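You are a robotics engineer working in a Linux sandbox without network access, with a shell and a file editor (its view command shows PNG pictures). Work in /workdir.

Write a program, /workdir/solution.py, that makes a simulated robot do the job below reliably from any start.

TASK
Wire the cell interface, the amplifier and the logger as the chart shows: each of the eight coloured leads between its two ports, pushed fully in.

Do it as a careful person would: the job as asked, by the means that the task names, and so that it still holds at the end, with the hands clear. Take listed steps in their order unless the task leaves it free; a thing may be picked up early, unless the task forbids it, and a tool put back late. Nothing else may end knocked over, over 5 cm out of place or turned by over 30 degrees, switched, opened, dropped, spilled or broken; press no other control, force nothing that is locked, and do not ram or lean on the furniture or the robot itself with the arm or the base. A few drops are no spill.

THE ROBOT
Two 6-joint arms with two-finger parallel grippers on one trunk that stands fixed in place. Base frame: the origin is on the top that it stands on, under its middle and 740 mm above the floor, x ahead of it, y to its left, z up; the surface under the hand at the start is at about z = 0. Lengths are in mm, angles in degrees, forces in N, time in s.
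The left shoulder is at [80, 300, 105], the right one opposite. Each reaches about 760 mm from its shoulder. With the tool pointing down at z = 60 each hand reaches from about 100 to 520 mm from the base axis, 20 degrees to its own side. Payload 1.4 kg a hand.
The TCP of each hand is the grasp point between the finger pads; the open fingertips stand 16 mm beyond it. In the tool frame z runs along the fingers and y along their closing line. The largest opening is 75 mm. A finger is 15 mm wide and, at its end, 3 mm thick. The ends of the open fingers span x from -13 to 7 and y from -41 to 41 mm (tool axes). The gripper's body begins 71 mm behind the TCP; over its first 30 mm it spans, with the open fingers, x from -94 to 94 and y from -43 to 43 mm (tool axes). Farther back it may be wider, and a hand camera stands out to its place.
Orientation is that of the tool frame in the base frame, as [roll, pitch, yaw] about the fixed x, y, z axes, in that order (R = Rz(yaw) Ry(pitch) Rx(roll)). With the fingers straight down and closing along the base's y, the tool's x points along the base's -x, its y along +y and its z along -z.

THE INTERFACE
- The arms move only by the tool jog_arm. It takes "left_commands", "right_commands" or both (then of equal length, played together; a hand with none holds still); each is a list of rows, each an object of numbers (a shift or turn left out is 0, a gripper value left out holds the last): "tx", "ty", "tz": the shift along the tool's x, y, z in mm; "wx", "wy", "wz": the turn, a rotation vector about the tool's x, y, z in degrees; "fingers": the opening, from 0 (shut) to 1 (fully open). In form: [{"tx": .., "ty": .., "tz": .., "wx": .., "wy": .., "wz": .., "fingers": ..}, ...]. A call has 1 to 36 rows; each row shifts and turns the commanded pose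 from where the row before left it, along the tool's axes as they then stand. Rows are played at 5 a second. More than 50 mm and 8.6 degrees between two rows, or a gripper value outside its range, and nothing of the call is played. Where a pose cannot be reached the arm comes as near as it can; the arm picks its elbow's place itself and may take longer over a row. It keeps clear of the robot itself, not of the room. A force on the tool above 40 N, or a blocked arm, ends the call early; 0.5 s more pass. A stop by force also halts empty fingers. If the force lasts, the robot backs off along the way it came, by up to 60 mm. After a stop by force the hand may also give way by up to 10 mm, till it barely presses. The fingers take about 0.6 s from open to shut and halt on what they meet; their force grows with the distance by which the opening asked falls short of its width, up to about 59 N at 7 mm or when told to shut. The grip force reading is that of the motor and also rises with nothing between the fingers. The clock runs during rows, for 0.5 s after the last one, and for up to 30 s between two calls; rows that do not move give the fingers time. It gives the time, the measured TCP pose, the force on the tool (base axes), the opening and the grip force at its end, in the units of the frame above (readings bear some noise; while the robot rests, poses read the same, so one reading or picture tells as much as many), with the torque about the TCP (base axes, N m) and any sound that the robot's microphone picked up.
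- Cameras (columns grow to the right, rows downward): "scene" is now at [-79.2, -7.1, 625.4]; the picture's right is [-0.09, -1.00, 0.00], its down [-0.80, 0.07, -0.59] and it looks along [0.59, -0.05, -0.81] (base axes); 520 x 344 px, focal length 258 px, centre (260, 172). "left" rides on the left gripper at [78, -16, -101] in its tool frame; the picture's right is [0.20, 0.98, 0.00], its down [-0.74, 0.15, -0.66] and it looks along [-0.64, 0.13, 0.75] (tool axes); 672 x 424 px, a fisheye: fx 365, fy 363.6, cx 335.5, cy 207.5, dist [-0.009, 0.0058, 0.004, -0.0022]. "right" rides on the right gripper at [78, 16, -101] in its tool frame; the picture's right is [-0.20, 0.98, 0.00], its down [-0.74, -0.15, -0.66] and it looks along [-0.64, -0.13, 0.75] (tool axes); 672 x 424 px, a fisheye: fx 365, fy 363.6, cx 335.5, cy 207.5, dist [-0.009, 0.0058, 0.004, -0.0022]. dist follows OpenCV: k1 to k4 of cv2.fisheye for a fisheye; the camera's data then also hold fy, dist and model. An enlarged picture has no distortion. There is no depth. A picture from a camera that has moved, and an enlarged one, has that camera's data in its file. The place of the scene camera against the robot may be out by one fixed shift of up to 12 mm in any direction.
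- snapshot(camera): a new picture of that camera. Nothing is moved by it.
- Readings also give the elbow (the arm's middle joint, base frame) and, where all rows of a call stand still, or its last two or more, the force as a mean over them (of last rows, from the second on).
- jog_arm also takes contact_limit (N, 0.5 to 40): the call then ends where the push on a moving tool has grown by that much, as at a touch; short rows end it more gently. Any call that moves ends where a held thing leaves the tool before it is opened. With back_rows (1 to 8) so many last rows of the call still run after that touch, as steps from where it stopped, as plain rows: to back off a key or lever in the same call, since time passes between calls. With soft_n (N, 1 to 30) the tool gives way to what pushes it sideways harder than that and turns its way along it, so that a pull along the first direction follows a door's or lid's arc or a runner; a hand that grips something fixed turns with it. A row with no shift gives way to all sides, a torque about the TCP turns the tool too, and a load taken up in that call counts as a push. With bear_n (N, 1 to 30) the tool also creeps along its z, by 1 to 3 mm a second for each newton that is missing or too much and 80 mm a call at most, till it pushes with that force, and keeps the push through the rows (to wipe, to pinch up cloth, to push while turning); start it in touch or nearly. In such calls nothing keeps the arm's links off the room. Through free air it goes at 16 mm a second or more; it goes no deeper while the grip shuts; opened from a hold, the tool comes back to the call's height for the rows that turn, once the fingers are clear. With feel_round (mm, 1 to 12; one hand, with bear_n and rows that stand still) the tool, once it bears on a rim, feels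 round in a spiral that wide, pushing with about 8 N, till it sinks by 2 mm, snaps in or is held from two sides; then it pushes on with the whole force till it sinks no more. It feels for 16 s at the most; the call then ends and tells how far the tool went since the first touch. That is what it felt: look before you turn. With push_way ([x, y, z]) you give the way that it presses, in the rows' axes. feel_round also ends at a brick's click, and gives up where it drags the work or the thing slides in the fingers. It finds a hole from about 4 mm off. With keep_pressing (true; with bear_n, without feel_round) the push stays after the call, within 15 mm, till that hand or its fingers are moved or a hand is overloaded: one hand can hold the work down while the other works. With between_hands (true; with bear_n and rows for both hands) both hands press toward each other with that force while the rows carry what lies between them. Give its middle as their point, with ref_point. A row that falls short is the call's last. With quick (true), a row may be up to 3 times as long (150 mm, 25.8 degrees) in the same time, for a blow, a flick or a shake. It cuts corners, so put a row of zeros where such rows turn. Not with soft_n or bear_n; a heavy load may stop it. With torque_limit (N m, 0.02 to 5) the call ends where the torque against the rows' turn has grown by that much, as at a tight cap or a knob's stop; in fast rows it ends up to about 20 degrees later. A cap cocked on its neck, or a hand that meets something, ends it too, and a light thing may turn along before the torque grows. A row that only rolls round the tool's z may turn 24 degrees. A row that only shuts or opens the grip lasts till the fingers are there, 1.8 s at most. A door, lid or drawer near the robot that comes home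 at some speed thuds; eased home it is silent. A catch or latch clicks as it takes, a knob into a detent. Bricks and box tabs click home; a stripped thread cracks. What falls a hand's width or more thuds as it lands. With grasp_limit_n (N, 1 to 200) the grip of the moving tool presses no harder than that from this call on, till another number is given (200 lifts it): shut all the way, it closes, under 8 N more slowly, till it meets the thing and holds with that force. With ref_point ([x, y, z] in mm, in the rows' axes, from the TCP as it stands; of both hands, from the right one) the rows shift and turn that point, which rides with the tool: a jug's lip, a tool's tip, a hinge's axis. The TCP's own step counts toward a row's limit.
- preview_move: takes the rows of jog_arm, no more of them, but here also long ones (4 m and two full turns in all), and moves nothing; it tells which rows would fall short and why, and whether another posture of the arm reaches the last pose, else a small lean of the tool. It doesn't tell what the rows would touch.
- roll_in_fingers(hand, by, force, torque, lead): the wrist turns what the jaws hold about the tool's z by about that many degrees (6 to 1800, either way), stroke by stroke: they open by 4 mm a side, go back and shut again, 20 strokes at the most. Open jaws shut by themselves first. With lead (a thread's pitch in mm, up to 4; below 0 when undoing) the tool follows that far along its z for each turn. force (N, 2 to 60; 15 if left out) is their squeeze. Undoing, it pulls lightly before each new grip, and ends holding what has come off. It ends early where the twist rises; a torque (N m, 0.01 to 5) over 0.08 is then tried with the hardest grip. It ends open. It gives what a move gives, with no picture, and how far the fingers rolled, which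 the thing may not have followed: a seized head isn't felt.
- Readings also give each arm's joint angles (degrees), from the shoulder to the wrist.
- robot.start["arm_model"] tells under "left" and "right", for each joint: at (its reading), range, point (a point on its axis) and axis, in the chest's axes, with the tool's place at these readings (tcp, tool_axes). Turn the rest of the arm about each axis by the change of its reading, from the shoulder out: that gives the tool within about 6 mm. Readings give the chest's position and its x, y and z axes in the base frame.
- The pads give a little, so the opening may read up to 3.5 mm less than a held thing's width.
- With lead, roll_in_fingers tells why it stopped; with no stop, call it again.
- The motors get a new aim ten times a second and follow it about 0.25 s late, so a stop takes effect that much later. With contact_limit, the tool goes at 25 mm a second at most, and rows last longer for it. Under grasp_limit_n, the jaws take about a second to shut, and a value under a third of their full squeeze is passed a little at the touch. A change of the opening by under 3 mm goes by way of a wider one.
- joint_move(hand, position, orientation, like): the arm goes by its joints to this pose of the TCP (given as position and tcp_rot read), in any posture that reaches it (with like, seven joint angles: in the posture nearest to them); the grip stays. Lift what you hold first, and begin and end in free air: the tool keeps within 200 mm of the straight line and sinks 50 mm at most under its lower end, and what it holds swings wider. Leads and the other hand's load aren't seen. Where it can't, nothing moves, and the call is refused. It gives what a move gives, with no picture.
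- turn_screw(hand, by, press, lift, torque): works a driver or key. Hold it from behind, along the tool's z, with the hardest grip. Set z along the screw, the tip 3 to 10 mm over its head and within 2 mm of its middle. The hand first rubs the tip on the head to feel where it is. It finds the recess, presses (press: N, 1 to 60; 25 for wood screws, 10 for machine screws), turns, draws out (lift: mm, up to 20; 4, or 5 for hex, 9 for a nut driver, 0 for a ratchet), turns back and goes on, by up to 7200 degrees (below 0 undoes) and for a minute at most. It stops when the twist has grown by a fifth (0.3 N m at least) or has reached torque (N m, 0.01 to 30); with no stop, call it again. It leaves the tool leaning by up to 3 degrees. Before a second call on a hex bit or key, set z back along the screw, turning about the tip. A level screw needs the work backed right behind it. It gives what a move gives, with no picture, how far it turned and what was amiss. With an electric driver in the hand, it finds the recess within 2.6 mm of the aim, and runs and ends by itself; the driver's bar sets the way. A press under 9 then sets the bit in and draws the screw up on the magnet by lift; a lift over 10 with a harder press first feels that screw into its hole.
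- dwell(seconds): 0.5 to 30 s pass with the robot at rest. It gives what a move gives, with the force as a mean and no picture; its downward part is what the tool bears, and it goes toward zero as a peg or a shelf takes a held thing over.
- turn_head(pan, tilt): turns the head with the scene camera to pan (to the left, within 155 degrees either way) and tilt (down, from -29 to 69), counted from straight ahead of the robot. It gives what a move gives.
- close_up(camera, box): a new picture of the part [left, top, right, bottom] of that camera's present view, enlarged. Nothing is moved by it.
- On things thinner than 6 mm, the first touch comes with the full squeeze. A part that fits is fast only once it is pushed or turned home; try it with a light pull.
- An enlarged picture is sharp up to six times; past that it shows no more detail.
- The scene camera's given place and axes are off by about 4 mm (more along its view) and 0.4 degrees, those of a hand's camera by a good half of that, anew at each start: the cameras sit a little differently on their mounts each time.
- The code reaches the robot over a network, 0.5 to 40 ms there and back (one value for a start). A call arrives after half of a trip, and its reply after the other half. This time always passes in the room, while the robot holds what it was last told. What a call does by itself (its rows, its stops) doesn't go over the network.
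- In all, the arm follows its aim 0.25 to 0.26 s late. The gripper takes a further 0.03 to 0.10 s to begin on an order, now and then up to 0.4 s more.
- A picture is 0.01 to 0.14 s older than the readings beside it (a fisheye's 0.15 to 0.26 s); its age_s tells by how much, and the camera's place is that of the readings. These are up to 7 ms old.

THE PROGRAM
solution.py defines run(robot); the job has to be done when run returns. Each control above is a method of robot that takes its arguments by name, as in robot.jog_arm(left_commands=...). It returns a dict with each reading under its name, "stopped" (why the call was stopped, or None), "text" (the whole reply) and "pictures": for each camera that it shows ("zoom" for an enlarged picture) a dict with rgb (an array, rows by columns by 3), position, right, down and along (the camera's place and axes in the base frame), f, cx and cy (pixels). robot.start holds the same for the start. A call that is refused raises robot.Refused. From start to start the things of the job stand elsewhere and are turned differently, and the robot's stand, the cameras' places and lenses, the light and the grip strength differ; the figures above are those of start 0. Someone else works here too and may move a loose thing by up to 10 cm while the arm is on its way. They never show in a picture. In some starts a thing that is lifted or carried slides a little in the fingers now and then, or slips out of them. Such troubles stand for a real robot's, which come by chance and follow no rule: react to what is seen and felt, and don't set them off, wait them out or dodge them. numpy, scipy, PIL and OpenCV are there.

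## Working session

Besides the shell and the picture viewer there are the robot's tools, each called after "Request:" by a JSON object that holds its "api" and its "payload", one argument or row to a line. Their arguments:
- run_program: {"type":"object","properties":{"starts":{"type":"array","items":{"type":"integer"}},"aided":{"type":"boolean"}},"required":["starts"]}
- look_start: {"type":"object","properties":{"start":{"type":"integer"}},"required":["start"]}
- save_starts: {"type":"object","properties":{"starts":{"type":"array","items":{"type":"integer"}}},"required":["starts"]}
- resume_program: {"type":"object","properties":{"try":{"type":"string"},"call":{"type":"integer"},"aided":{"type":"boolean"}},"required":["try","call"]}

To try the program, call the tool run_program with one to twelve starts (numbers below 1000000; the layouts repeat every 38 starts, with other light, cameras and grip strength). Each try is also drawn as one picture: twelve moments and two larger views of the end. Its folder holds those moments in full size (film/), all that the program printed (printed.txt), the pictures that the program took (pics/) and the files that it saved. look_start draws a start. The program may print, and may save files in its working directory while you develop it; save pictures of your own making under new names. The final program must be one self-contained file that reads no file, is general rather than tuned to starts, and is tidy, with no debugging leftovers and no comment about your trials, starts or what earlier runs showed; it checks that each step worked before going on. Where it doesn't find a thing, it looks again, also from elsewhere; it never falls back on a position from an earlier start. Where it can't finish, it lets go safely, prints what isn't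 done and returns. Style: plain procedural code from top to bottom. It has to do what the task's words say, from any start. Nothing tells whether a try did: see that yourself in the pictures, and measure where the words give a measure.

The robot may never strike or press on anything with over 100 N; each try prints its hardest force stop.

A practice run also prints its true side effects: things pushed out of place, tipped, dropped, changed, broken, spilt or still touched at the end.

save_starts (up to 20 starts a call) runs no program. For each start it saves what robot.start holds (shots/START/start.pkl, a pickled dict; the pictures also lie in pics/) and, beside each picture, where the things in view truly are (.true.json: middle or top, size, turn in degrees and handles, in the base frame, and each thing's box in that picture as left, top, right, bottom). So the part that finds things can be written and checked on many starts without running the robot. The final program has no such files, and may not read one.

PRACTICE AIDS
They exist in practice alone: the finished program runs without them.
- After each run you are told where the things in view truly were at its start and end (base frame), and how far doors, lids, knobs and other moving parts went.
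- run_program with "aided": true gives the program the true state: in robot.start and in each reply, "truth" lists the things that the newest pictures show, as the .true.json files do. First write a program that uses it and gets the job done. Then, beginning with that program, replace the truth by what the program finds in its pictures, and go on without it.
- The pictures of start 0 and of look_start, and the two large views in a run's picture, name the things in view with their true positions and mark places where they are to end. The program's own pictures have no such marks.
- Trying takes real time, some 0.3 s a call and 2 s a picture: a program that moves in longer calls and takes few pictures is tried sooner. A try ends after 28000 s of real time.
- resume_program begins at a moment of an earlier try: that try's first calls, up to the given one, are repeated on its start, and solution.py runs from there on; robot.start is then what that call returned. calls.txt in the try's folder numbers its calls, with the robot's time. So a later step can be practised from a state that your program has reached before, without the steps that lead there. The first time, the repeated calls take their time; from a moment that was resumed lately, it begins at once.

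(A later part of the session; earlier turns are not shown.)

View /workdir/tmp/a.jpg

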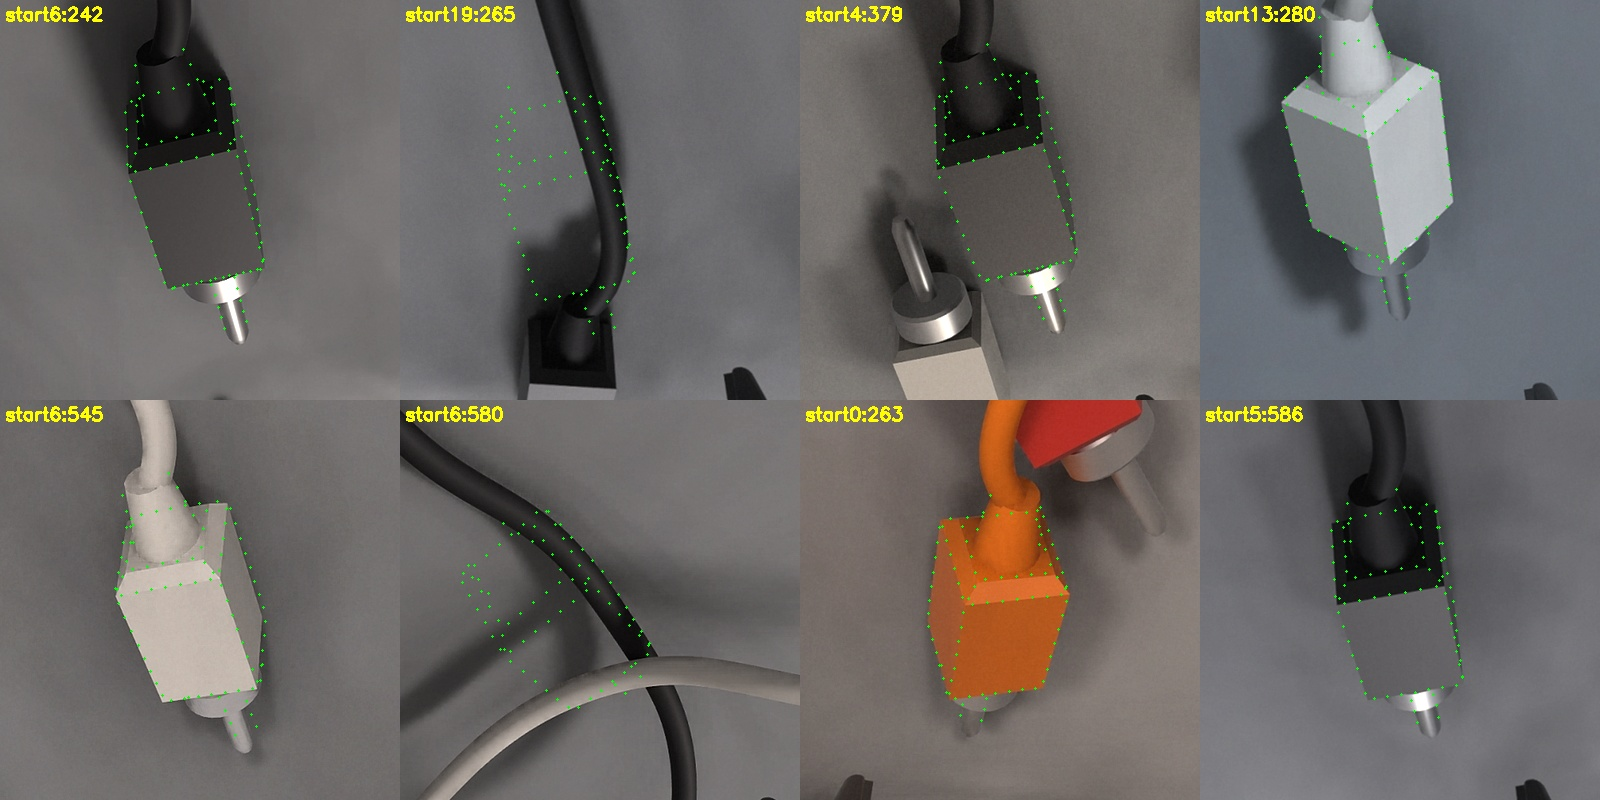

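```bash
cd /workdir && wc -l parts/* && cat parts/p1_geometry.py parts/p2_edges.py
```

```text
  165 parts/p1_geometry.py
  182 parts/p2_edges.py
  382 parts/p3_belief.py
  192 parts/p4_motion.py
  306 parts/p5_handling.py
  323 parts/p6_plan.py
 1550 total
from collections import Counter
from contextlib import suppress
from types import SimpleNamespace

import cv2
import numpy as np
from scipy.ndimage import percentile_filter
from scipy.spatial.transform import Rotation

# Lengths are in mm, angles in degrees, poses are 4x4 matrices.

# The chart: the two ports of each lead, as (box, place counted from the left).
INTERFACE, AMPLIFIER, LOGGER = 0, 1, 2
CHART = {
    'red': [(INTERFACE, 0), (AMPLIFIER, 1)],      # FX - 2
    'orange': [(INTERFACE, 1), (AMPLIFIER, 0)],   # FY - 1
    'yellow': [(INTERFACE, 2), (AMPLIFIER, 3)],   # FZ - 4
    'green': [(INTERFACE, 3), (AMPLIFIER, 2)],    # MX - 3
    'blue': [(INTERFACE, 4), (AMPLIFIER, 5)],     # MY - 6
    'purple': [(INTERFACE, 5), (AMPLIFIER, 4)],   # MZ - 5
    'white': [(AMPLIFIER, 6), (LOGGER, 0)],       # OUT - IN
    'black': [(AMPLIFIER, 7), (LOGGER, 1)],       # SYNC - TRIG
}

HUES = {'red': 33, 'orange': 56, 'yellow': 78, 'green': 162, 'blue': 249, 'purple': 306}

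# A box's frame sits in its first port, with x into the box and z up.
PORTS, BOX_HEIGHT, BOX_DEPTH = (6, 8, 2), (84, 94, 84), 125
PITCH, PORT_Z, DISC, PANEL_RIM = 32.0, 41.0, 12.07, 25.0

# A plug's frame sits in the middle of its square body, with x toward the pin.
HALF, TIP, COLLAR, TAIL = 7.0, 29.7, 16.0, -21.0
FULL_DEPTH = TIP - COLLAR
HOME_DEPTH = 11.3                # a pin that is deeper than this has passed the port's catch
BEND = np.array([-50.0, 0, 0])   # the stiff cable runs straight to about here
SPAN = 277.0                     # a lead's length between the bends at its two ends

# The arms. Joint angles are counted alike for both, from the base to the wrist.
SIDE = {'left': 1, 'right': -1}
UPPER_ARM, FOREARM, FOREARM_BEND, WRIST = 264.0, 252.24, 13.76, 74.0
WRIST_TO_TCP = np.array([44.2, 0.0, 166.7])
JOINT_LOW = np.array([-140, -84, 12, -84, -82, -114.0])
JOINT_HIGH = np.array([140, 110, 168, 84, 82, 114.0])
STIFFNESS = np.array([225, 225, 300, 15, 13, 13]) * 1000.0   # of the soft joints, in N mm a radian
RAISED, PARKED = np.array([[0, -38, 100, 13, 0, 0.0], [0, -36, 92, -34, 0, 0]])
FULL_OPENING = 75.0
LEAN = 42   # with this lean the fingers clear a panel and the camera clears the table


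class Trouble(Exception):
    """A step did not work; the hand withdraws and the scene is looked at anew."""


# ---------------------------------------------------------------- geometry

def turn(x=0.0, y=0.0, z=0.0):
    """Rotation matrix of a rotation vector."""
    return cv2.Rodrigues(np.radians([x, y, z]))[0]


def pose(rotation=np.eye(3), place=(0, 0, 0)):
    T = np.eye(4)
    T[:3, :3], T[:3, 3] = rotation, place
    return T


def inverse(T):
    return pose(T[:3, :3].T, -T[:3, :3].T @ T[:3, 3])


def apply(T, points):
    return np.asarray(points) @ T[:3, :3].T + T[:3, 3]


def from_vector(v):
    return pose(turn(*v[3:]), v[:3])


def to_vector(T):
    return np.r_[T[:3, 3], Rotation.from_matrix(T[:3, :3]).as_rotvec(degrees=True)]


def shifted(T, shift):
    return pose(T[:3, :3], T[:3, 3] + shift)


def wrapped(angle, half=180):
    return (angle + half) % (2 * half) - half


def level_pose(place, heading):
    return pose(turn(z=heading), place)


def heading_of(T):
    return np.degrees(np.arctan2(T[1, 0], T[0, 0]))


def tool_pose(place, heading, lean):
    """Fingers down, their tips leaning forward along the heading, the camera behind."""
    return pose(turn(z=heading) @ turn(y=180 - lean), place)


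def links(hand, q):
    """Shoulder, elbow, end of the forearm, wrist point, and the pose of the tool."""
    angles = np.radians([q[1], q[1] + q[2] - FOREARM_BEND, q[1] + q[2] + q[3]])
    lengths = np.array([UPPER_ARM, FOREARM, WRIST])
    out = np.cumsum(np.r_[20, lengths * np.sin(angles)])
    up = np.cumsum(np.r_[105, lengths * np.cos(angles)])
    swing = turn(z=q[0])
    points = np.c_[out, 0 * out, up] @ swing.T + [60, 300 * SIDE[hand], 0]
    R = swing @ turn(y=q[1] + q[2] + q[3]) @ turn(x=q[4]) @ turn(z=q[5])
    return points, pose(R, points[3] + R @ WRIST_TO_TCP)


def forward(hand, q):
    return links(hand, q)[1]


def jacobian(hand, q, point):
    """How a point of the tool moves with each joint, in mm a radian."""
    points, T = links(hand, q)
    across = turn(z=q[0])[:, 1]
    axes = np.array([[0, 0, 1], across, across, across, T[:3, :3] @ turn(z=-q[5])[:, 0], T[:3, 2]])
    return np.cross(axes, apply(T, point) - np.array([[60, 300 * SIDE[hand], 0], *points, points[3]])).T


def joints_for(hand, T):
    """Joint angles for a tool pose; the elbow is straight where the pose is too far off."""
    w = T[:3, 3] - T[:3, :3] @ WRIST_TO_TCP - [60, 300 * SIDE[hand], 105]
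    swing = np.degrees(np.arctan2(w[1], w[0]))
    M = turn(z=-swing) @ T[:3, :3]
    pitch = np.arctan2(M[0, 2], M[2, 2]) % (2 * np.pi)
    out, up = np.hypot(w[0], w[1]) - 20 - WRIST * np.sin(pitch), w[2] - WRIST * np.cos(pitch)
    bend = np.arccos(np.clip((out ** 2 + up ** 2 - UPPER_ARM ** 2 - FOREARM ** 2)
                             / (2 * UPPER_ARM * FOREARM), -1, 1))
    shoulder = np.degrees(np.arctan2(out, up)
                          - np.arctan2(FOREARM * np.sin(bend), UPPER_ARM + FOREARM * np.cos(bend)))
    elbow = np.degrees(bend) + FOREARM_BEND
    return np.array([swing, shoulder, elbow, np.degrees(pitch) - shoulder - elbow,
                     np.degrees(np.arcsin(np.clip(-M[1, 2], -1, 1))),
                     np.degrees(np.arctan2(M[1, 0], M[1, 1]))])


def read_pose(reply, hand):
    return pose(Rotation.from_euler('xyz', reply[hand + '_tcp_rot'], degrees=True).as_matrix(),
                reply[hand + '_position'])


def grid_of(*axes):
    return np.stack(np.meshgrid(*axes, indexing='ij'), -1).astype(float)


def points_of(*axes):
    return grid_of(*axes).reshape(-1, len(axes))


def steps(reach, step):
    return np.arange(-round(reach / step), round(reach / step) + 1) * step


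def box_span(box):
    """The lowest and the highest corner of a box, in its frame."""
    return np.array([[0, -PANEL_RIM - PITCH * (PORTS[box] - 1), -PORT_Z],
                     [BOX_DEPTH, PANEL_RIM, BOX_HEIGHT[box] - PORT_Z]])


# ---------------------------------------------------------------- matching shapes to pictures

def given_pose(picture):
    return pose(np.array([picture['right'], picture['down'], picture['along']]).T, picture['position'])


def pixels(picture, points):
    """Where points show in an undistorted picture, whose camera stands at picture['pose']."""
    local = apply(inverse(picture['pose']), points)
    return local[..., :2] / np.maximum(local[..., 2:], 1.0) * picture['f'] + [picture['cx'], picture['cy']]


def sample(image, at):
    at = np.asarray(at, np.float32)
    return cv2.remap(image, at[..., 0], at[..., 1], cv2.INTER_LINEAR)


def crop(picture, point, half):
    left, top = np.maximum(pixels(picture, point) - half, 0).astype(int)
    return dict(picture, rgb=picture['rgb'][top:top + 2 * half, left:left + 2 * half],
                cx=picture['cx'] - left, cy=picture['cy'] - top)


def silhouettes(picture, solids):
    """1 where the picture shows one of the convex solids, each given by its corners."""
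    mask = np.zeros(picture['rgb'].shape[:2], np.uint8)
    for corners in solids:
        cv2.fillConvexPoly(mask, cv2.convexHull(pixels(picture, corners).clip(-9999, 9999).astype(np.int32)), 1)
    return mask


def logarithm(picture, blur):
    return cv2.GaussianBlur(np.log(picture['rgb'].astype(np.float32) + 8), (0, 0), blur)


def edge_field(picture, blur, crisp=False):
    """The way across the edge at each pixel, as a vector at twice its angle; short if it is faint.

    With crisp, smooth shading does not count as an edge.
    """
    (gx, gy), (wx, wy) = [[cv2.Sobel(image, -1, k, 1 - k) / 8 for k in (1, 0)]
                          for image in (logarithm(picture, blur), logarithm(picture, 2.5 * blur))]
    field = np.dstack([(gx * gx - gy * gy).sum(2), (2 * gx * gy).sum(2)])
    field /= np.linalg.norm(field, axis=2, keepdims=True) + (0.03 / blur) ** 2
    if crisp:
        field *= np.clip(2 - 2 * (gx * wx + gy * wy).sum(2) / ((gx * gx + gy * gy).sum(2) + 1e-9), 0, 1)[..., None]
    return field


def normals_in(picture, points, tangents):
    along = pixels(picture, points + 0.1 * tangents) - pixels(picture, points)
    along /= np.linalg.norm(along, axis=-1, keepdims=True) + 1e-9
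    return np.stack([along[..., 1], -along[..., 0]], -1)


def edge_scores(picture, field, T, outline, shifts):
    """How well an outline at the pose T lies on the picture's edges, for each of the shifts."""
    points, tangents = apply(T, outline[0]), outline[1] @ T[:3, :3].T
    across = normals_in(picture, points + shifts.mean(0), tangents)
    wanted = np.c_[across[:, 0] ** 2 - across[:, 1] ** 2, 2 * across[:, 0] * across[:, 1]]
    found = sample(field, pixels(picture, points + shifts[:, None]))
    return np.maximum(np.einsum('spk,pk->sp', found, wanted), 0).mean(1)


def fit_edges(picture, start, outline, reaches, give, dark=False):
    """Moves a pose till its outline lies on the edges. give: how far it may be off, in its own axes.

    With dark, only edges count that are darker on the inside.
    Returns the pose, the information that the picture holds about it, and the share of the outline found.
    """
    image, (points, tangents) = logarithm(picture, 1.0), outline
    firmness, moved = np.diag(1 / np.square(give)), np.zeros(6)
    for reach in reaches:
        T = start @ from_vector(moved)
        at = pixels(picture, apply(T, points))
        across = normals_in(picture, apply(T, points), tangents @ T[:3, :3].T)
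        offsets = steps(reach + 1, 0.5)
        lines = sample(image, at[:, None] + offsets[:, None] * across[:, None])
        rise, offsets = lines[:, 2:] - lines[:, :-2], offsets[2:-2]
        slope = np.linalg.norm(np.maximum(rise, 0) if dark else rise, axis=2)
        before, here, after = slope[:, :-2], slope[:, 1:-1], slope[:, 2:]
        peaks = np.sqrt(here) * ((here >= before) & (here >= after)) * np.exp(-(offsets / reach) ** 2)
        best = (np.arange(len(at)), peaks.argmax(1))
        bend = np.minimum(before[best] - 2 * here[best] + after[best], -1e-6)
        target = (at * across).sum(1) + offsets[best[1]] + 0.25 * (before[best] - after[best]) / bend
        inside = np.all((at > reach + 2) & (at < np.array(image.shape[1::-1]) - reach - 3), 1)
        seen = inside & (peaks[best] > 0) & (here[best] > 0.012)
        for _ in range(3):
            misses = np.array([(pixels(picture, apply(start @ from_vector(moved + nudge), points)) * across).sum(1)
                               - target for nudge in np.r_[np.zeros((1, 6)), 0.01 * np.eye(6)]])
            miss, slopes = misses[0], (misses[1:] - misses[0]) / 0.01
            weight = 0.5 * seen / (1 + (miss / max(0.7, reach / 3)) ** 2) ** 2
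            information = (slopes * weight) @ slopes.T
            moved -= np.linalg.solve(information + firmness, slopes @ (weight * miss) + firmness @ moved)
    return start @ from_vector(moved), information, np.mean(seen & (abs(miss) < 1)) / max(inside.mean(), 0.2)


def disc_outline(places, dots=40):
    """Points on the rims of the discs at these places in a row, and the rims' directions there."""
    angle = np.tile(np.arange(dots) * 2 * np.pi / dots, len(places))
    middle = -PITCH * np.repeat(places, dots)
    return (np.c_[0 * angle, middle + DISC * np.cos(angle), DISC * np.sin(angle)],
            np.c_[0 * angle, -np.sin(angle), np.cos(angle)])


def behind_body(points, eye):
    """Which points a plug's body hides from the eye; all in the plug's frame."""
    way = eye - points
    way /= np.linalg.norm(way, axis=1, keepdims=True)
    walls = (np.array([[[-10.5, -6.6, -6.6]], [[10.0, 6.6, 6.6]]]) - points) / (way + 1e-9)
    return walls.max(0).min(1) > np.maximum(walls.min(0).max(1), 0)


def plug_outline(eye, spacing):
    """Points on the edges of a plug that show from the eye, and the edges' directions there."""
    profile = np.array([(-12, 0), (-12, 5), (-10, HALF), (10, HALF), (11.2, 5.8), (11.2, 0)])
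    rise = np.diff(profile, axis=0)
    sides = [turn(x=90 * k) for k in range(4)]
    facing = [[(R.T @ eye - [x, 0, half]) @ [-dh, 0, dx] > 0 for (x, half), (dx, dh) in zip(profile, rise)]
              for R in sides]
    edges = []
    for k, R in enumerate(sides):
        for i, (x, half) in enumerate(profile[1:-1], 1):
            if facing[k][i - 1] or facing[k][i]:
                edges.append((R @ [x, -half, half], R @ [x, half, half]))
            if i < 4 and (facing[k][i] or facing[k - 1][i]):
                edges.append((R @ [x, half, half], R @ profile[i + 1, [0, 1, 1]]))
    aside = np.array([0, -eye[2], eye[1]]) / np.hypot(eye[1], eye[2])
    for x0, r0, x1, r1 in ((TAIL, 2.9, -12, 4.3), (11.2, 6, COLLAR, 6), (COLLAR, 1.75, TIP - 2, 1.75)):
        edges += [([x0, 0, 0] + sign * r0 * aside, [x1, 0, 0] + sign * r1 * aside) for sign in (1, -1)]
    points, tangents = [], []
    for a, b in edges:
        length = np.linalg.norm(b - a)
        count = round(length * np.linalg.norm(np.cross(b - a, eye)) / length / np.linalg.norm(eye) / spacing)
        points += [a + (b - a) * (k + 0.5) / count for k in range(count)]
        tangents += [(b - a) / length] * count
    shown = ~behind_body(np.array(points), eye)
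    return np.array(points)[shown], np.array(tangents)[shown]


def eye_of(picture, T):
    return apply(inverse(T), picture['pose'][:3, 3])


def colour_masks(rgb, ground):
    """For each lead, where a picture has its colour; ground is the colour of the bare table."""
    ratio = (rgb + np.float32(1)) / (ground + np.float32(1))
    red, green, blue = ratio[..., 0], ratio[..., 1], ratio[..., 2]
    a, b, light = 0.866 * (red - green), (red + green) / 2 - blue, ratio.max(2)
    hue, vivid = np.degrees(np.arctan2(b, a)), np.hypot(a, b) / light
    masks = {colour: (vivid > 0.28) & (abs(wrapped(hue - middle)) < (11 if middle < 90 else 25))
             for colour, middle in HUES.items()}
    masks['white'] = (vivid < 0.22) & (light > 1.17)
    masks['black'] = (vivid < 0.3) & (light < 0.6)
    return masks


def colour_scores(picture, mask, T, shifts):
    """How well a plug at T fits a mask, for each shift: filled body and tail, bare pin and flanks."""
    body = points_of(steps(8, 4), steps(5, 5), steps(5, 5))
    tail = points_of([-14, -17, -20, -23], [0], [0])
    pin = points_of([14, 17, 20, 23], [0], [0])
    flanks = points_of(steps(8, 4), [-10, 10], [-3, 3])
    scores = 0
    for points, weight in ((body, 1.0), (tail, 0.25), (pin, -0.25), (flanks, -0.3)):
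        points = points if points is body else points[~behind_body(points, eye_of(picture, T))]
        if len(points):
            scores = scores + weight * sample(mask, pixels(picture, apply(T, points) + shifts[:, None])).mean(1)
    return scores


def search_plug(picture, field, mask, poses, shifts, spacing=2.0):
    """Each of the poses with its best shift, as (score, pose), the best first. mask may be None."""
    found = []
    for T in poses:
        scores = edge_scores(picture, field, T, plug_outline(eye_of(picture, T), spacing), shifts)
        if mask is not None:
            scores = scores + colour_scores(picture, mask, T, shifts)
        found.append((scores.max(), shifted(T, shifts[scores.argmax()])))
    return sorted(found, key=lambda pair: -pair[0])
```

```bash
cd /workdir && cat parts/p3_belief.py
```

```text
# ---------------------------------------------------------------- calibration

# One Kalman filter holds, for each arm, the offsets of its joints, their sag under the hand's weight and
# the error of its camera's mount; then the error of the scene camera; then x, y and heading of each box.
ARM_AT, MOUNT_AT, BOXES_AT = {'left': 0, 'right': 18}, {'left': 12, 'right': 30, 'scene': 36}, 42
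ARM_DOUBT = [1.5, 2, 2, 2, 2, 2.5] + [1] * 6 + [0.7, 0.7, 1, 0.25, 0.25, 0.25]
FIRST_DOUBT = ARM_DOUBT * 2 + [7, 7, 8, 0.5, 0.5, 0.5] + [30, 30, 8] * 3


def joint_errors(belief, hand, q):
    offsets, sags = belief[ARM_AT[hand]:ARM_AT[hand] + 12].reshape(2, 6)
    return offsets + sags * jacobian(hand, q, [-30, 0, -110])[2] / 300


def true_pose(belief, hand, read):
    q = joints_for(hand, read)
    return forward(hand, q + joint_errors(belief, hand, q))


def reading_for(belief, hand, T):
    """What the arm reads when its tool truly is at T."""
    q = joints_for(hand, T)
    return forward(hand, q - joint_errors(belief, hand, q - joint_errors(belief, hand, q)))


def where(job, hand):
    return true_pose(job.belief, hand, read_pose(job.reply, hand))


def camera_pose(job, belief, picture):
    camera = picture['camera']
    error = from_vector(belief[MOUNT_AT[camera]:MOUNT_AT[camera] + 6])
    if camera == 'scene':
        return given_pose(picture) @ error
    return true_pose(belief, camera, picture['read']) @ job.mount[camera] @ error


def port_pose(belief, port):
    x, y, heading = belief[BOXES_AT + 3 * port[0]:][:3]
    return level_pose([x, y, PORT_Z], heading) @ pose(place=[0, -PITCH * port[1], 0])


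def seat_pose(job, port):
    """The pose of a plug that is fully in."""
    return port_pose(job.belief, port) @ pose(place=[-COLLAR, 0, 0])


def doubt_box(job, box):
    at = BOXES_AT + 3 * box
    job.doubt[at:at + 3, at:at + 3] += np.diag([1.5, 1.0, 0.4]) ** 2


def place_box(job, box, T):
    job.belief[BOXES_AT + 3 * box:][:3] = *T[:2, 3], heading_of(T)
    doubt_box(job, box)


def learn(job, picture, port, seen, information):
    """Corrects the belief by the pose at which a picture showed a port."""
    measured = inverse(picture['pose']) @ seen

    def miss(belief):
        return to_vector(inverse(measured) @ inverse(camera_pose(job, belief, picture)) @ port_pose(belief, port))

    belief, at = job.belief, MOUNT_AT[picture['camera']]
    for _ in range(2):
        missed = miss(belief)
        slopes = np.array([miss(belief + nudge) - missed for nudge in 0.01 * np.eye(len(belief))]).T / 0.01
        play = slopes[:, at:at + 6] * ([0.6, 0.6, 0.6, 0.3, 0.3, 0.3] if picture['camera'] in SIDE else 0.03)
        noise = (2 * np.linalg.inv(information + 1e-3 * np.eye(6)) + play @ play.T
                 + np.diag([0.5, 0.2, 0.5, 0.3, 1.0, 0.4]) ** 2)
        gain = job.doubt @ slopes.T @ np.linalg.inv(slopes @ job.doubt @ slopes.T + noise)
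        belief = job.belief - gain @ (missed - slopes @ (belief - job.belief))
    job.belief, job.doubt = belief, job.doubt - gain @ slopes @ job.doubt


# ---------------------------------------------------------------- the view from the head

TABLE = grid_of(np.arange(0, 560), np.arange(-780, 781), [HALF])[:, :, 0]


def scene_view(job, region, focus=900):
    """One sharp picture of a region (a list of points), pieced together from enlargements."""
    whole = dict(job.robot.snapshot(camera='scene')['pictures']['scene'], camera='scene')
    whole['pose'] = camera_pose(job, job.belief, whole)
    size, zoom = np.array(whole['rgb'].shape[1::-1]), focus / whole['f']
    at, last = pixels(whole, region) * zoom, np.floor(size * zoom - size)
    low = np.clip(at.min(0), 0, last).astype(int)
    high = np.clip(at.max(0) - size, low, last).astype(int)
    view = dict(whole, rgb=np.zeros((*(high - low + size)[::-1], 3), np.uint8), f=focus,
                cx=whole['cx'] * zoom - low[0], cy=whole['cy'] * zoom - low[1])
    for corner in points_of(*[np.linspace(a, b, int(np.ceil((b - a) / (n - 6))) + 1)
                              for a, b, n in zip(low, high, size)]):
        tile = job.robot.close_up(camera='scene', box=(np.r_[corner, corner + size] / zoom).tolist())
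        tile = tile['pictures']['zoom']
        scale = focus / tile['f']
        place = np.array([[scale, 0, view['cx'] - scale * tile['cx']], [0, scale, view['cy'] - scale * tile['cy']]])
        cv2.warpAffine(tile['rgb'], place, view['rgb'].shape[1::-1], view['rgb'], cv2.INTER_LINEAR,
                       cv2.BORDER_TRANSPARENT)
    return view


def table_view(job):
    sides = (-750, 750) if job.wall is None else (job.wall, job.wall + 1200)
    return scene_view(job, [[x, y, z] for x, z in ((25, 0), (500, 90)) for y in sides])


def find_boxes(view):
    """The poses of the three boxes, by the rows of discs on their panels; None if one is missing."""
    step, field = 1.5, edge_field(view, 1.2)
    spots = grid_of(np.arange(280, 540, step), np.arange(-540, 580, step), [PORT_Z])[:, :, 0]
    discs = {}
    for heading in range(-30, 31, 15):
        T, outline = level_pose((0, 0, 0), heading), disc_outline([0], 20)
        score = np.hstack([edge_scores(view, field, T, outline, strip.reshape(-1, 3)).reshape(strip.shape[:2])
                           for strip in np.array_split(spots, 24, axis=1)])
        discs[heading] = cv2.GaussianBlur(cv2.dilate(score, np.ones((3, 3))), (0, 0), 0.8)
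    light = sum(sample(logarithm(view, 1.5).mean(2), pixels(view, spots + [0, y, 0])) for y in (-7, 7)) / 2

    def at_port(image, heading, place):
        way = turn(z=heading)[1::-1, 1] * PITCH / step
        return cv2.warpAffine(image, np.c_[np.eye(2), place * way], image.shape[::-1])

    boxes = {}
    for box in (AMPLIFIER, INTERFACE, LOGGER):
        allowed, best = 1, 0.7
        if box != AMPLIFIER:
            beside = apply(inverse(boxes[AMPLIFIER]), spots)
            gap = beside[..., 1] - 5 * PITCH if box == INTERFACE else -beside[..., 1] - 7 * PITCH
            allowed = (gap > 35) & (gap < 160) & (abs(beside[..., 0]) < 120)
        for heading in range(-36, 37):
            score = np.mean([at_port(discs[round(heading / 15) * 15], heading, k) for k in range(PORTS[box])], 0)
            if box == AMPLIFIER:   # its last two discs are white and black
                score += 0.15 * np.clip(at_port(light, heading, 6) - at_port(light, heading, 7), 0, 1)
            score *= allowed
            if score.max() > best:
                best, boxes[box] = score.max(), level_pose(spots.reshape(-1, 3)[score.argmax()], heading)
        if box not in boxes:
            return None
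    return boxes


def follow_box(job, view, box):
    """Corrects the belief if a box has shifted."""
    expected, outline = port_pose(job.belief, (box, 0)), disc_outline(range(PORTS[box]), 20)
    plugs = silhouettes(view, [apply(seat_pose(job, port), points_of([-24, 16], [-8, 8], [-8, 8])) for port in job.seated])
    shown = sample(plugs, pixels(view, apply(expected, outline[0]))[None])[0] == 0
    outline, field = tuple(part[shown] for part in outline), edge_field(view, 1.5)
    for reach in (0, 30, 110):
        shifts, best = points_of(steps(reach, 2), steps(reach, 2), [0]), -1
        for heading in steps(reach / 4, 2):
            T = expected @ pose(turn(z=heading))
            scores = edge_scores(view, field, T, outline, shifts)
            if scores.max() > best:
                best, found = scores.max(), shifted(T, shifts[scores.argmax()])
        seen, _, share = fit_edges(view, found, outline, (4, 3, 2, 2), (8, 8, 0.1, 0.1, 0.1, 3), dark=True)
        if share > 0.75:
            if abs(apply(seen, outline[0]) - apply(expected, outline[0])).max() > 3:
                place_box(job, box, seen)
            return


def find_wall(view):
    """The y of the line where the table meets the wall on the right."""
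    strip = TABLE[200:, :420] * [1, 1, 0]
    at = pixels(view, strip)
    slope = abs(cv2.Sobel(sample(logarithm(view, 1.0).mean(2), at), -1, 1, 0))
    return strip[0, np.median(slope * (at[..., 0] < view['rgb'].shape[1] - 5), axis=0).argmax(), 1]


def hidden_table(job, view):
    """Where the boxes or the plugs in them hide the table, and where the robot's black and white parts do."""
    rack = [apply(port_pose(job.belief, (box, 0)), points_of(*box_span(box).T)) for box in range(3)]
    rack += [np.r_[left[[0, 1, 4, 5]], right[[2, 3, 6, 7]]] for left, right in zip(rack, rack[1:])]
    rack += [apply(seat_pose(job, port), points_of([-14, 16], [-8, 8], [-8, 8])) for port in job.seated]
    robot = [points_of([-50, 50], [-50, 50], [0, 40]), points_of([-50, 32], [-800, 800], [0])]
    for hand, side in SIDE.items():
        robot.append(np.concatenate([joint + points_of([-38, 22], [-38, 38], [-15, 15]) for joint in links(hand, PARKED)[0][:2]]))
        robot.append(points_of([20, 97], [195 * side, 350 * side], [0, 5]))
        robot.append(points_of([-20, 106], [258 * side, 346 * side], [0, 138]))
    at = pixels(view, TABLE)
    outside = (abs(TABLE[..., 1] - job.wall - 588) > 578) | (TABLE[..., 0] > port_pose(job.belief, (AMPLIFIER, 0))[0, 3] + 90)
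    return (sample(1 - silhouettes(view, rack), at) == 0) | outside, sample(silhouettes(view, robot), at) > 0


def without_specks(mask, least):
    _, labels, sizes, _ = cv2.connectedComponentsWithStats(np.uint8(mask))
    return np.float32(mask & (sizes[labels, cv2.CC_STAT_AREA] >= least))


def survey(job):
    """Looks at the table: the view, and for each lead the colour of the bare table and a map of where it lies.

    The white lead is told from the table's lit parts, the black one from its shaded parts.
    """
    view = table_view(job)
    for box in range(3):
        follow_box(job, view, box)
    above, (rack, robot) = sample(view['rgb'], pixels(view, TABLE)), hidden_table(job, view)
    bare = np.where((rack | robot)[..., None], np.median(above[~rack & ~robot], 0), cv2.blur(above, (3, 3)))
    lit = cv2.resize(percentile_filter(bare[::5, ::5], 68, (13, 13, 1)).astype(np.float32), above.shape[1::-1])
    grounds = {**dict.fromkeys(CHART, lit), 'black': cv2.medianBlur(above, 51)}
    masks = {**colour_masks(above, lit), 'black': colour_masks(above, grounds['black'])['black']}
    masks['black'] &= cv2.dilate(np.uint8(rack), np.ones((13, 13))) == 0
    masks = {colour: mask & ~rack & (~robot | (colour in HUES)) for colour, mask in masks.items()}
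    leads = {colour: without_specks(masks[colour], 35) for colour in HUES}
    for colour in ('white', 'black'):   # the pins and the shadows of the other leads do not count
        leads[colour] = without_specks(masks[colour] & (cv2.dilate(sum(leads.values()), np.ones((11, 11))) == 0), 110)
    return SimpleNamespace(view=view, grounds=grounds, masks=masks, leads=leads)


def on_table(image, points):
    """The values of a map of the table at some points."""
    return sample(image, (np.asarray(points) - TABLE[0, 0])[None, :, 1::-1])[0]


def cable_behind(lead, plug):
    """How much of a cable runs on from the tail of a plug at this pose, from 0 to 1."""
    fan = np.array([[turn(z=off)[:, 0] * -back for off in steps(45, 5)] for back in (14, 18, 22, 26)]) + [TAIL, 0, 0]
    return on_table(lead, apply(plug, fan.reshape(-1, 3))).reshape(4, -1).max(1).mean()


def find_plugs(job, table, colour):
    """The loose plugs of a lead."""
    lead, found, plugs = table.leads[colour], [], []
    filled, shifts = cv2.GaussianBlur(np.float32(table.masks[colour]), (0, 0), 5), points_of(steps(6, 1.5), steps(6, 1.5), [0])
    while filled.max() > 0.44 and len(found) < 10:
        spot = np.unravel_index(filled.argmax(), filled.shape)
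        cv2.circle(filled, spot[::-1], 19, 0, -1)
        near = crop(table.view, TABLE[spot], 60)
        field, mask = edge_field(near, 1.0), np.float32(colour_masks(near['rgb'], table.grounds[colour][spot])[colour])
        fitted = search_plug(near, field, mask, [level_pose(TABLE[spot], h) for h in range(0, 360, 12)], shifts)
        T = max(fitted, key=lambda pair: pair[0] + 0.3 * cable_behind(lead, pair[1]))[1]
        score, T = search_plug(near, field, mask, [T @ pose(turn(z=h)) for h in steps(9, 3)], shifts / 3, 1.0)[0]
        misses = sum(name == colour and np.linalg.norm(place - T[:3, 3]) < 12 for name, place in job.missed)
        found.append((score + 0.3 * cable_behind(lead, T) - 0.2 * misses, T))
    for score, T in sorted(found, key=lambda pair: -pair[0]):
        if score > 1.3 and all(np.linalg.norm(T[:3, 3] - other.pose[:3, 3]) > 28 for other in plugs):
            plugs.append(SimpleNamespace(colour=colour, pose=T, score=score))
    return plugs[:sum(port not in job.seated for port in CHART[colour])]


# ---------------------------------------------------------------- the view from a hand

FINGER = np.array([(7, 16, 3), (-5, 16, 3), (7, -12, 7), (-31, -12, 7), (7, -56, 25), (-52, -34, 16)])  # x, z, thick


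def hand_view(job, hand, point, half):
    """An enlarged picture from a hand's camera, round a point given in the tool's frame."""
    whole = job.robot.start['pictures'][hand]
    way = apply(inverse(job.mount[hand]), point)
    aside = np.hypot(way[0], way[1]) + 1e-9
    middle = way[:2] / aside * np.arctan2(aside, way[2]) * whole['f'] + [whole['cx'], whole['cy']]
    middle = np.clip(middle, half, np.array(whole['rgb'].shape[1::-1]) - half)
    picture = job.robot.close_up(camera=hand, box=np.r_[middle - half, middle + half].tolist())['pictures']['zoom']
    picture = dict(picture, camera=hand, read=given_pose(picture) @ inverse(job.given_mount[hand]))
    return dict(picture, pose=camera_pose(job, job.belief, picture), tool=true_pose(job.belief, hand, picture['read']))


def measure_mount(job, hand):
    """Finds where a hand's camera truly sits, by the tips of the open fingers against the wall."""
    tips = np.array([[7, 39.2, 16], [7, -39.2, 16]])
    picture = dict(hand_view(job, hand, tips.mean(0), 150), pose=job.mount[hand])
    grey, sums, targets = cv2.GaussianBlur(picture['rgb'].mean(2), (0, 0), 1), 0, 0
    for tip, (u, v) in zip(tips, pixels(picture, tips).astype(int)):
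        left, top = max(u - 60, 0), max(v - 60, 0)
        window = grey[top:v + 60, left:u + 60]
        dark = window < (np.median(window[:10]) + np.percentile(window, 2)) / 2
        row = np.argmax(dark.sum(1) >= 4)
        if row == 0:
            return
        column = np.nonzero(dark[row:row + 4])[1].mean()
        ray = job.mount[hand][:3, :3] @ [left + column - picture['cx'], top + row - picture['cy'], picture['f']]
        across = np.eye(3) - np.outer(ray, ray) / (ray @ ray)
        sums, targets = sums + across, targets + across @ tip
    place = np.linalg.solve(sums, targets)
    if np.linalg.norm(place - job.mount[hand][:3, 3]) < 12:
        job.mount[hand] = pose(job.mount[hand][:3, :3], place)


def unhidden(job, picture, T, outline, plugs=()):
    """The part of an outline at the pose T that neither the fingers nor these plugs hide."""
    half = job.reply[picture['camera'] + '_gripper_width'] / 2
    solids = [apply(picture['tool'], [(x, side * (half + y), z) for x, z, thick in FINGER for y in (0, thick)])
              for side in (1, -1)]
    solids += [apply(plug, points_of([-12, 15], [-7.5, 7.5], [-7.5, 7.5])) for plug in plugs]
    shown = sample(1 - silhouettes(picture, solids), pixels(picture, apply(T, outline[0]))[None])[0] > 0
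    return outline[0][shown], outline[1][shown]


def sight_port(job, picture, port, expected, reach, plugs=(), least=0.4):
    """The pose of a port in a hand's picture, the information on it, and the share of the discs' rims found.

    reach: how far off it may be.
    """
    plugs = [*plugs, *(expected @ inverse(port_pose(job.belief, port)) @ seat_pose(job, other)
                       for other in job.seated)]
    places = np.arange(PORTS[port[0]]) - port[1]
    outline = unhidden(job, picture, expected, disc_outline(places, 16 if reach > 15 else 40), plugs)
    if len(outline[0]) < 12:
        raise Trouble('the panel is hidden')
    step = 1.5 if reach > 15 else 0.5
    scale = picture['f'] / np.linalg.norm(eye_of(picture, expected))
    field = edge_field(picture, 0.7 * step * scale)
    shifts = points_of([0], steps(reach, step), steps(reach, step)) @ expected[:3, :3].T
    toward = -eye_of(picture, expected) / np.linalg.norm(eye_of(picture, expected))
    best = -1
    for depth, roll in points_of(steps(reach / 2, 3 * reach / 8 + 2), steps(reach / 6, 2)):
        T = expected @ pose(turn(*(roll * toward)), depth * toward)
        scores = edge_scores(picture, field, T, outline, shifts)
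        if scores.max() > best:
            best, found = scores.max(), shifted(T, shifts[scores.argmax()])
    give, fitted = [5] * 3 + [reach / 10 + 0.7] * 3, []
    for slip in (0, -PITCH, PITCH) if reach > 15 else (0,):   # the row also matches one place off
        T = found @ pose(place=[0, slip, 0])
        outline = unhidden(job, picture, T, disc_outline(places, 60), plugs)
        if len(outline[0]) > 12:
            fitted.append(fit_edges(picture, T, outline, (6, 4, 3, 2, 2), give, dark=True))
    fitted.sort(key=lambda fit: 0.002 * abs(apply(inverse(expected), fit[0][:3, 3])[1]) - fit[2])
    if not fitted or fitted[0][2] < least:
        raise Trouble('the panel is not seen well')
    return fitted[0]


def fit_plug(job, picture, mask, poses, shifts, give):
    """Searches the poses with the shifts for a plug and fits the best finds; returns a score and the pose."""
    scale = picture['f'] / np.linalg.norm(eye_of(picture, poses[0]))
    fine, fitted = edge_field(picture, 0.2 * scale, True), []
    for _, T in search_plug(picture, edge_field(picture, 0.45 * scale, True), mask, poses, shifts, 1.5)[:4]:
        for reaches in ((10, 7, 5), (4, 3, 2, 2)):
            outline = unhidden(job, picture, T, plug_outline(eye_of(picture, T), 0.7))
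            if len(outline[0]) > 40:
                T = fit_edges(picture, T, outline, reaches, give)[0]
        fitted.append(T)
    return search_plug(picture, fine, None, fitted, np.zeros((1, 3)), 0.7)[0]


def sight_lying_plug(job, picture, plug):
    """The pose of a plug on the table in a hand's picture. It may lie tilted on another lead."""
    around = apply(plug.pose, points_of(steps(30, 5), [-25, -20, -15, 15, 20, 25], [-HALF]))
    ground = np.median(sample(picture['rgb'], pixels(picture, around)[None])[0], axis=0)
    masks = colour_masks(picture['rgb'], ground)
    mask = masks[plug.colour] if plug.colour != 'white' else ~np.any([masks[c] for c in masks if c != 'white'], 0)
    mask = 0.4 * cv2.GaussianBlur(mask.astype(np.float32), (0, 0), 2)
    shifts = points_of(steps(14, 0.8), steps(12, 0.8), [0]) @ plug.pose[:3, :3].T
    flat = [plug.pose @ pose(turn(z=h)) for h in steps(18, 6)]
    tilted = [plug.pose @ pose(turn(z=h) @ turn(y=pitch) @ turn(x=roll), [0, 0, abs(roll) / 15 + abs(pitch) / 5])
              for h, pitch, roll in points_of(steps(18, 9), [-10, 0, 10, 20], np.arange(-30, 46, 15))]
    best = (0, None)
    for hint, poses in ((mask, flat), (None, flat), (None if plug.colour == 'black' else mask, tilted)):
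        if best[0] < 0.55:
            best = max(best, fit_plug(job, picture, hint, poses, shifts, (3, 3, 3, 6, 5, 5)), key=lambda fit: fit[0])
    if best[0] < 0.36:
        job.missed.append((plug.colour, plug.pose[:3, 3]))
        raise Trouble('the plug is not where it was')
    return best[1]


def sight_held_plug(job, picture, grip):
    """The pose of the held plug in the tool's frame: its place by its back, its tilt by the far edge of its top."""
    start = picture['tool'] @ grip
    picture = crop(picture, start[:3, 3], 150)
    field, eye = edge_field(picture, 1.5, True), eye_of(picture, start)
    points, tangents = plug_outline(eye, 0.7)
    back = tuple(part[abs(points[:, 0] + 11) < 1.1] for part in (points, tangents))
    shifts, best = points_of([0], steps(2, 0.2), steps(6, 0.2)) @ start[:3, :3].T, -1
    for depth in steps(8, 2):
        T = start @ pose(place=-depth * eye / np.linalg.norm(eye))
        scores = edge_scores(picture, field, T, back, shifts) - 0.0006 * depth ** 2
        if scores.max() > best:
            best, found = scores.max(), shifted(T, shifts[scores.argmax()])
    found = fit_edges(picture, found, back, (3, 2, 2), (2, 1, 2, 0.7, 0.1, 0.1))[0]
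    far, hinge = (points_of([10], steps(4.5, 0.5), [HALF]), np.tile([0, 1.0, 0], (19, 1))), pose(place=[-10, 0, HALF])
    tilted = {pitch: found @ hinge @ pose(turn(y=pitch)) @ inverse(hinge) for pitch in steps(14, 0.25)}
    T = tilted[max(tilted, key=lambda pitch: edge_scores(picture, field, tilted[pitch], far, np.zeros((1, 3)))[0]
                   * (0.45 + 0.55 * np.exp(-(pitch / 5) ** 2)) * (eye_of(picture, tilted[pitch])[2] > HALF + 5))]
    outline = unhidden(job, picture, T, plug_outline(eye_of(picture, T), 0.5))
    if best < 0.33 or len(outline[0]) < 40:
        raise Trouble('the plug is not seen well in the fingers')
    return inverse(picture['tool']) @ fit_edges(picture, T, outline, (2, 2), (2, 1, 2, 0.7, 3, 0.4))[0]
```

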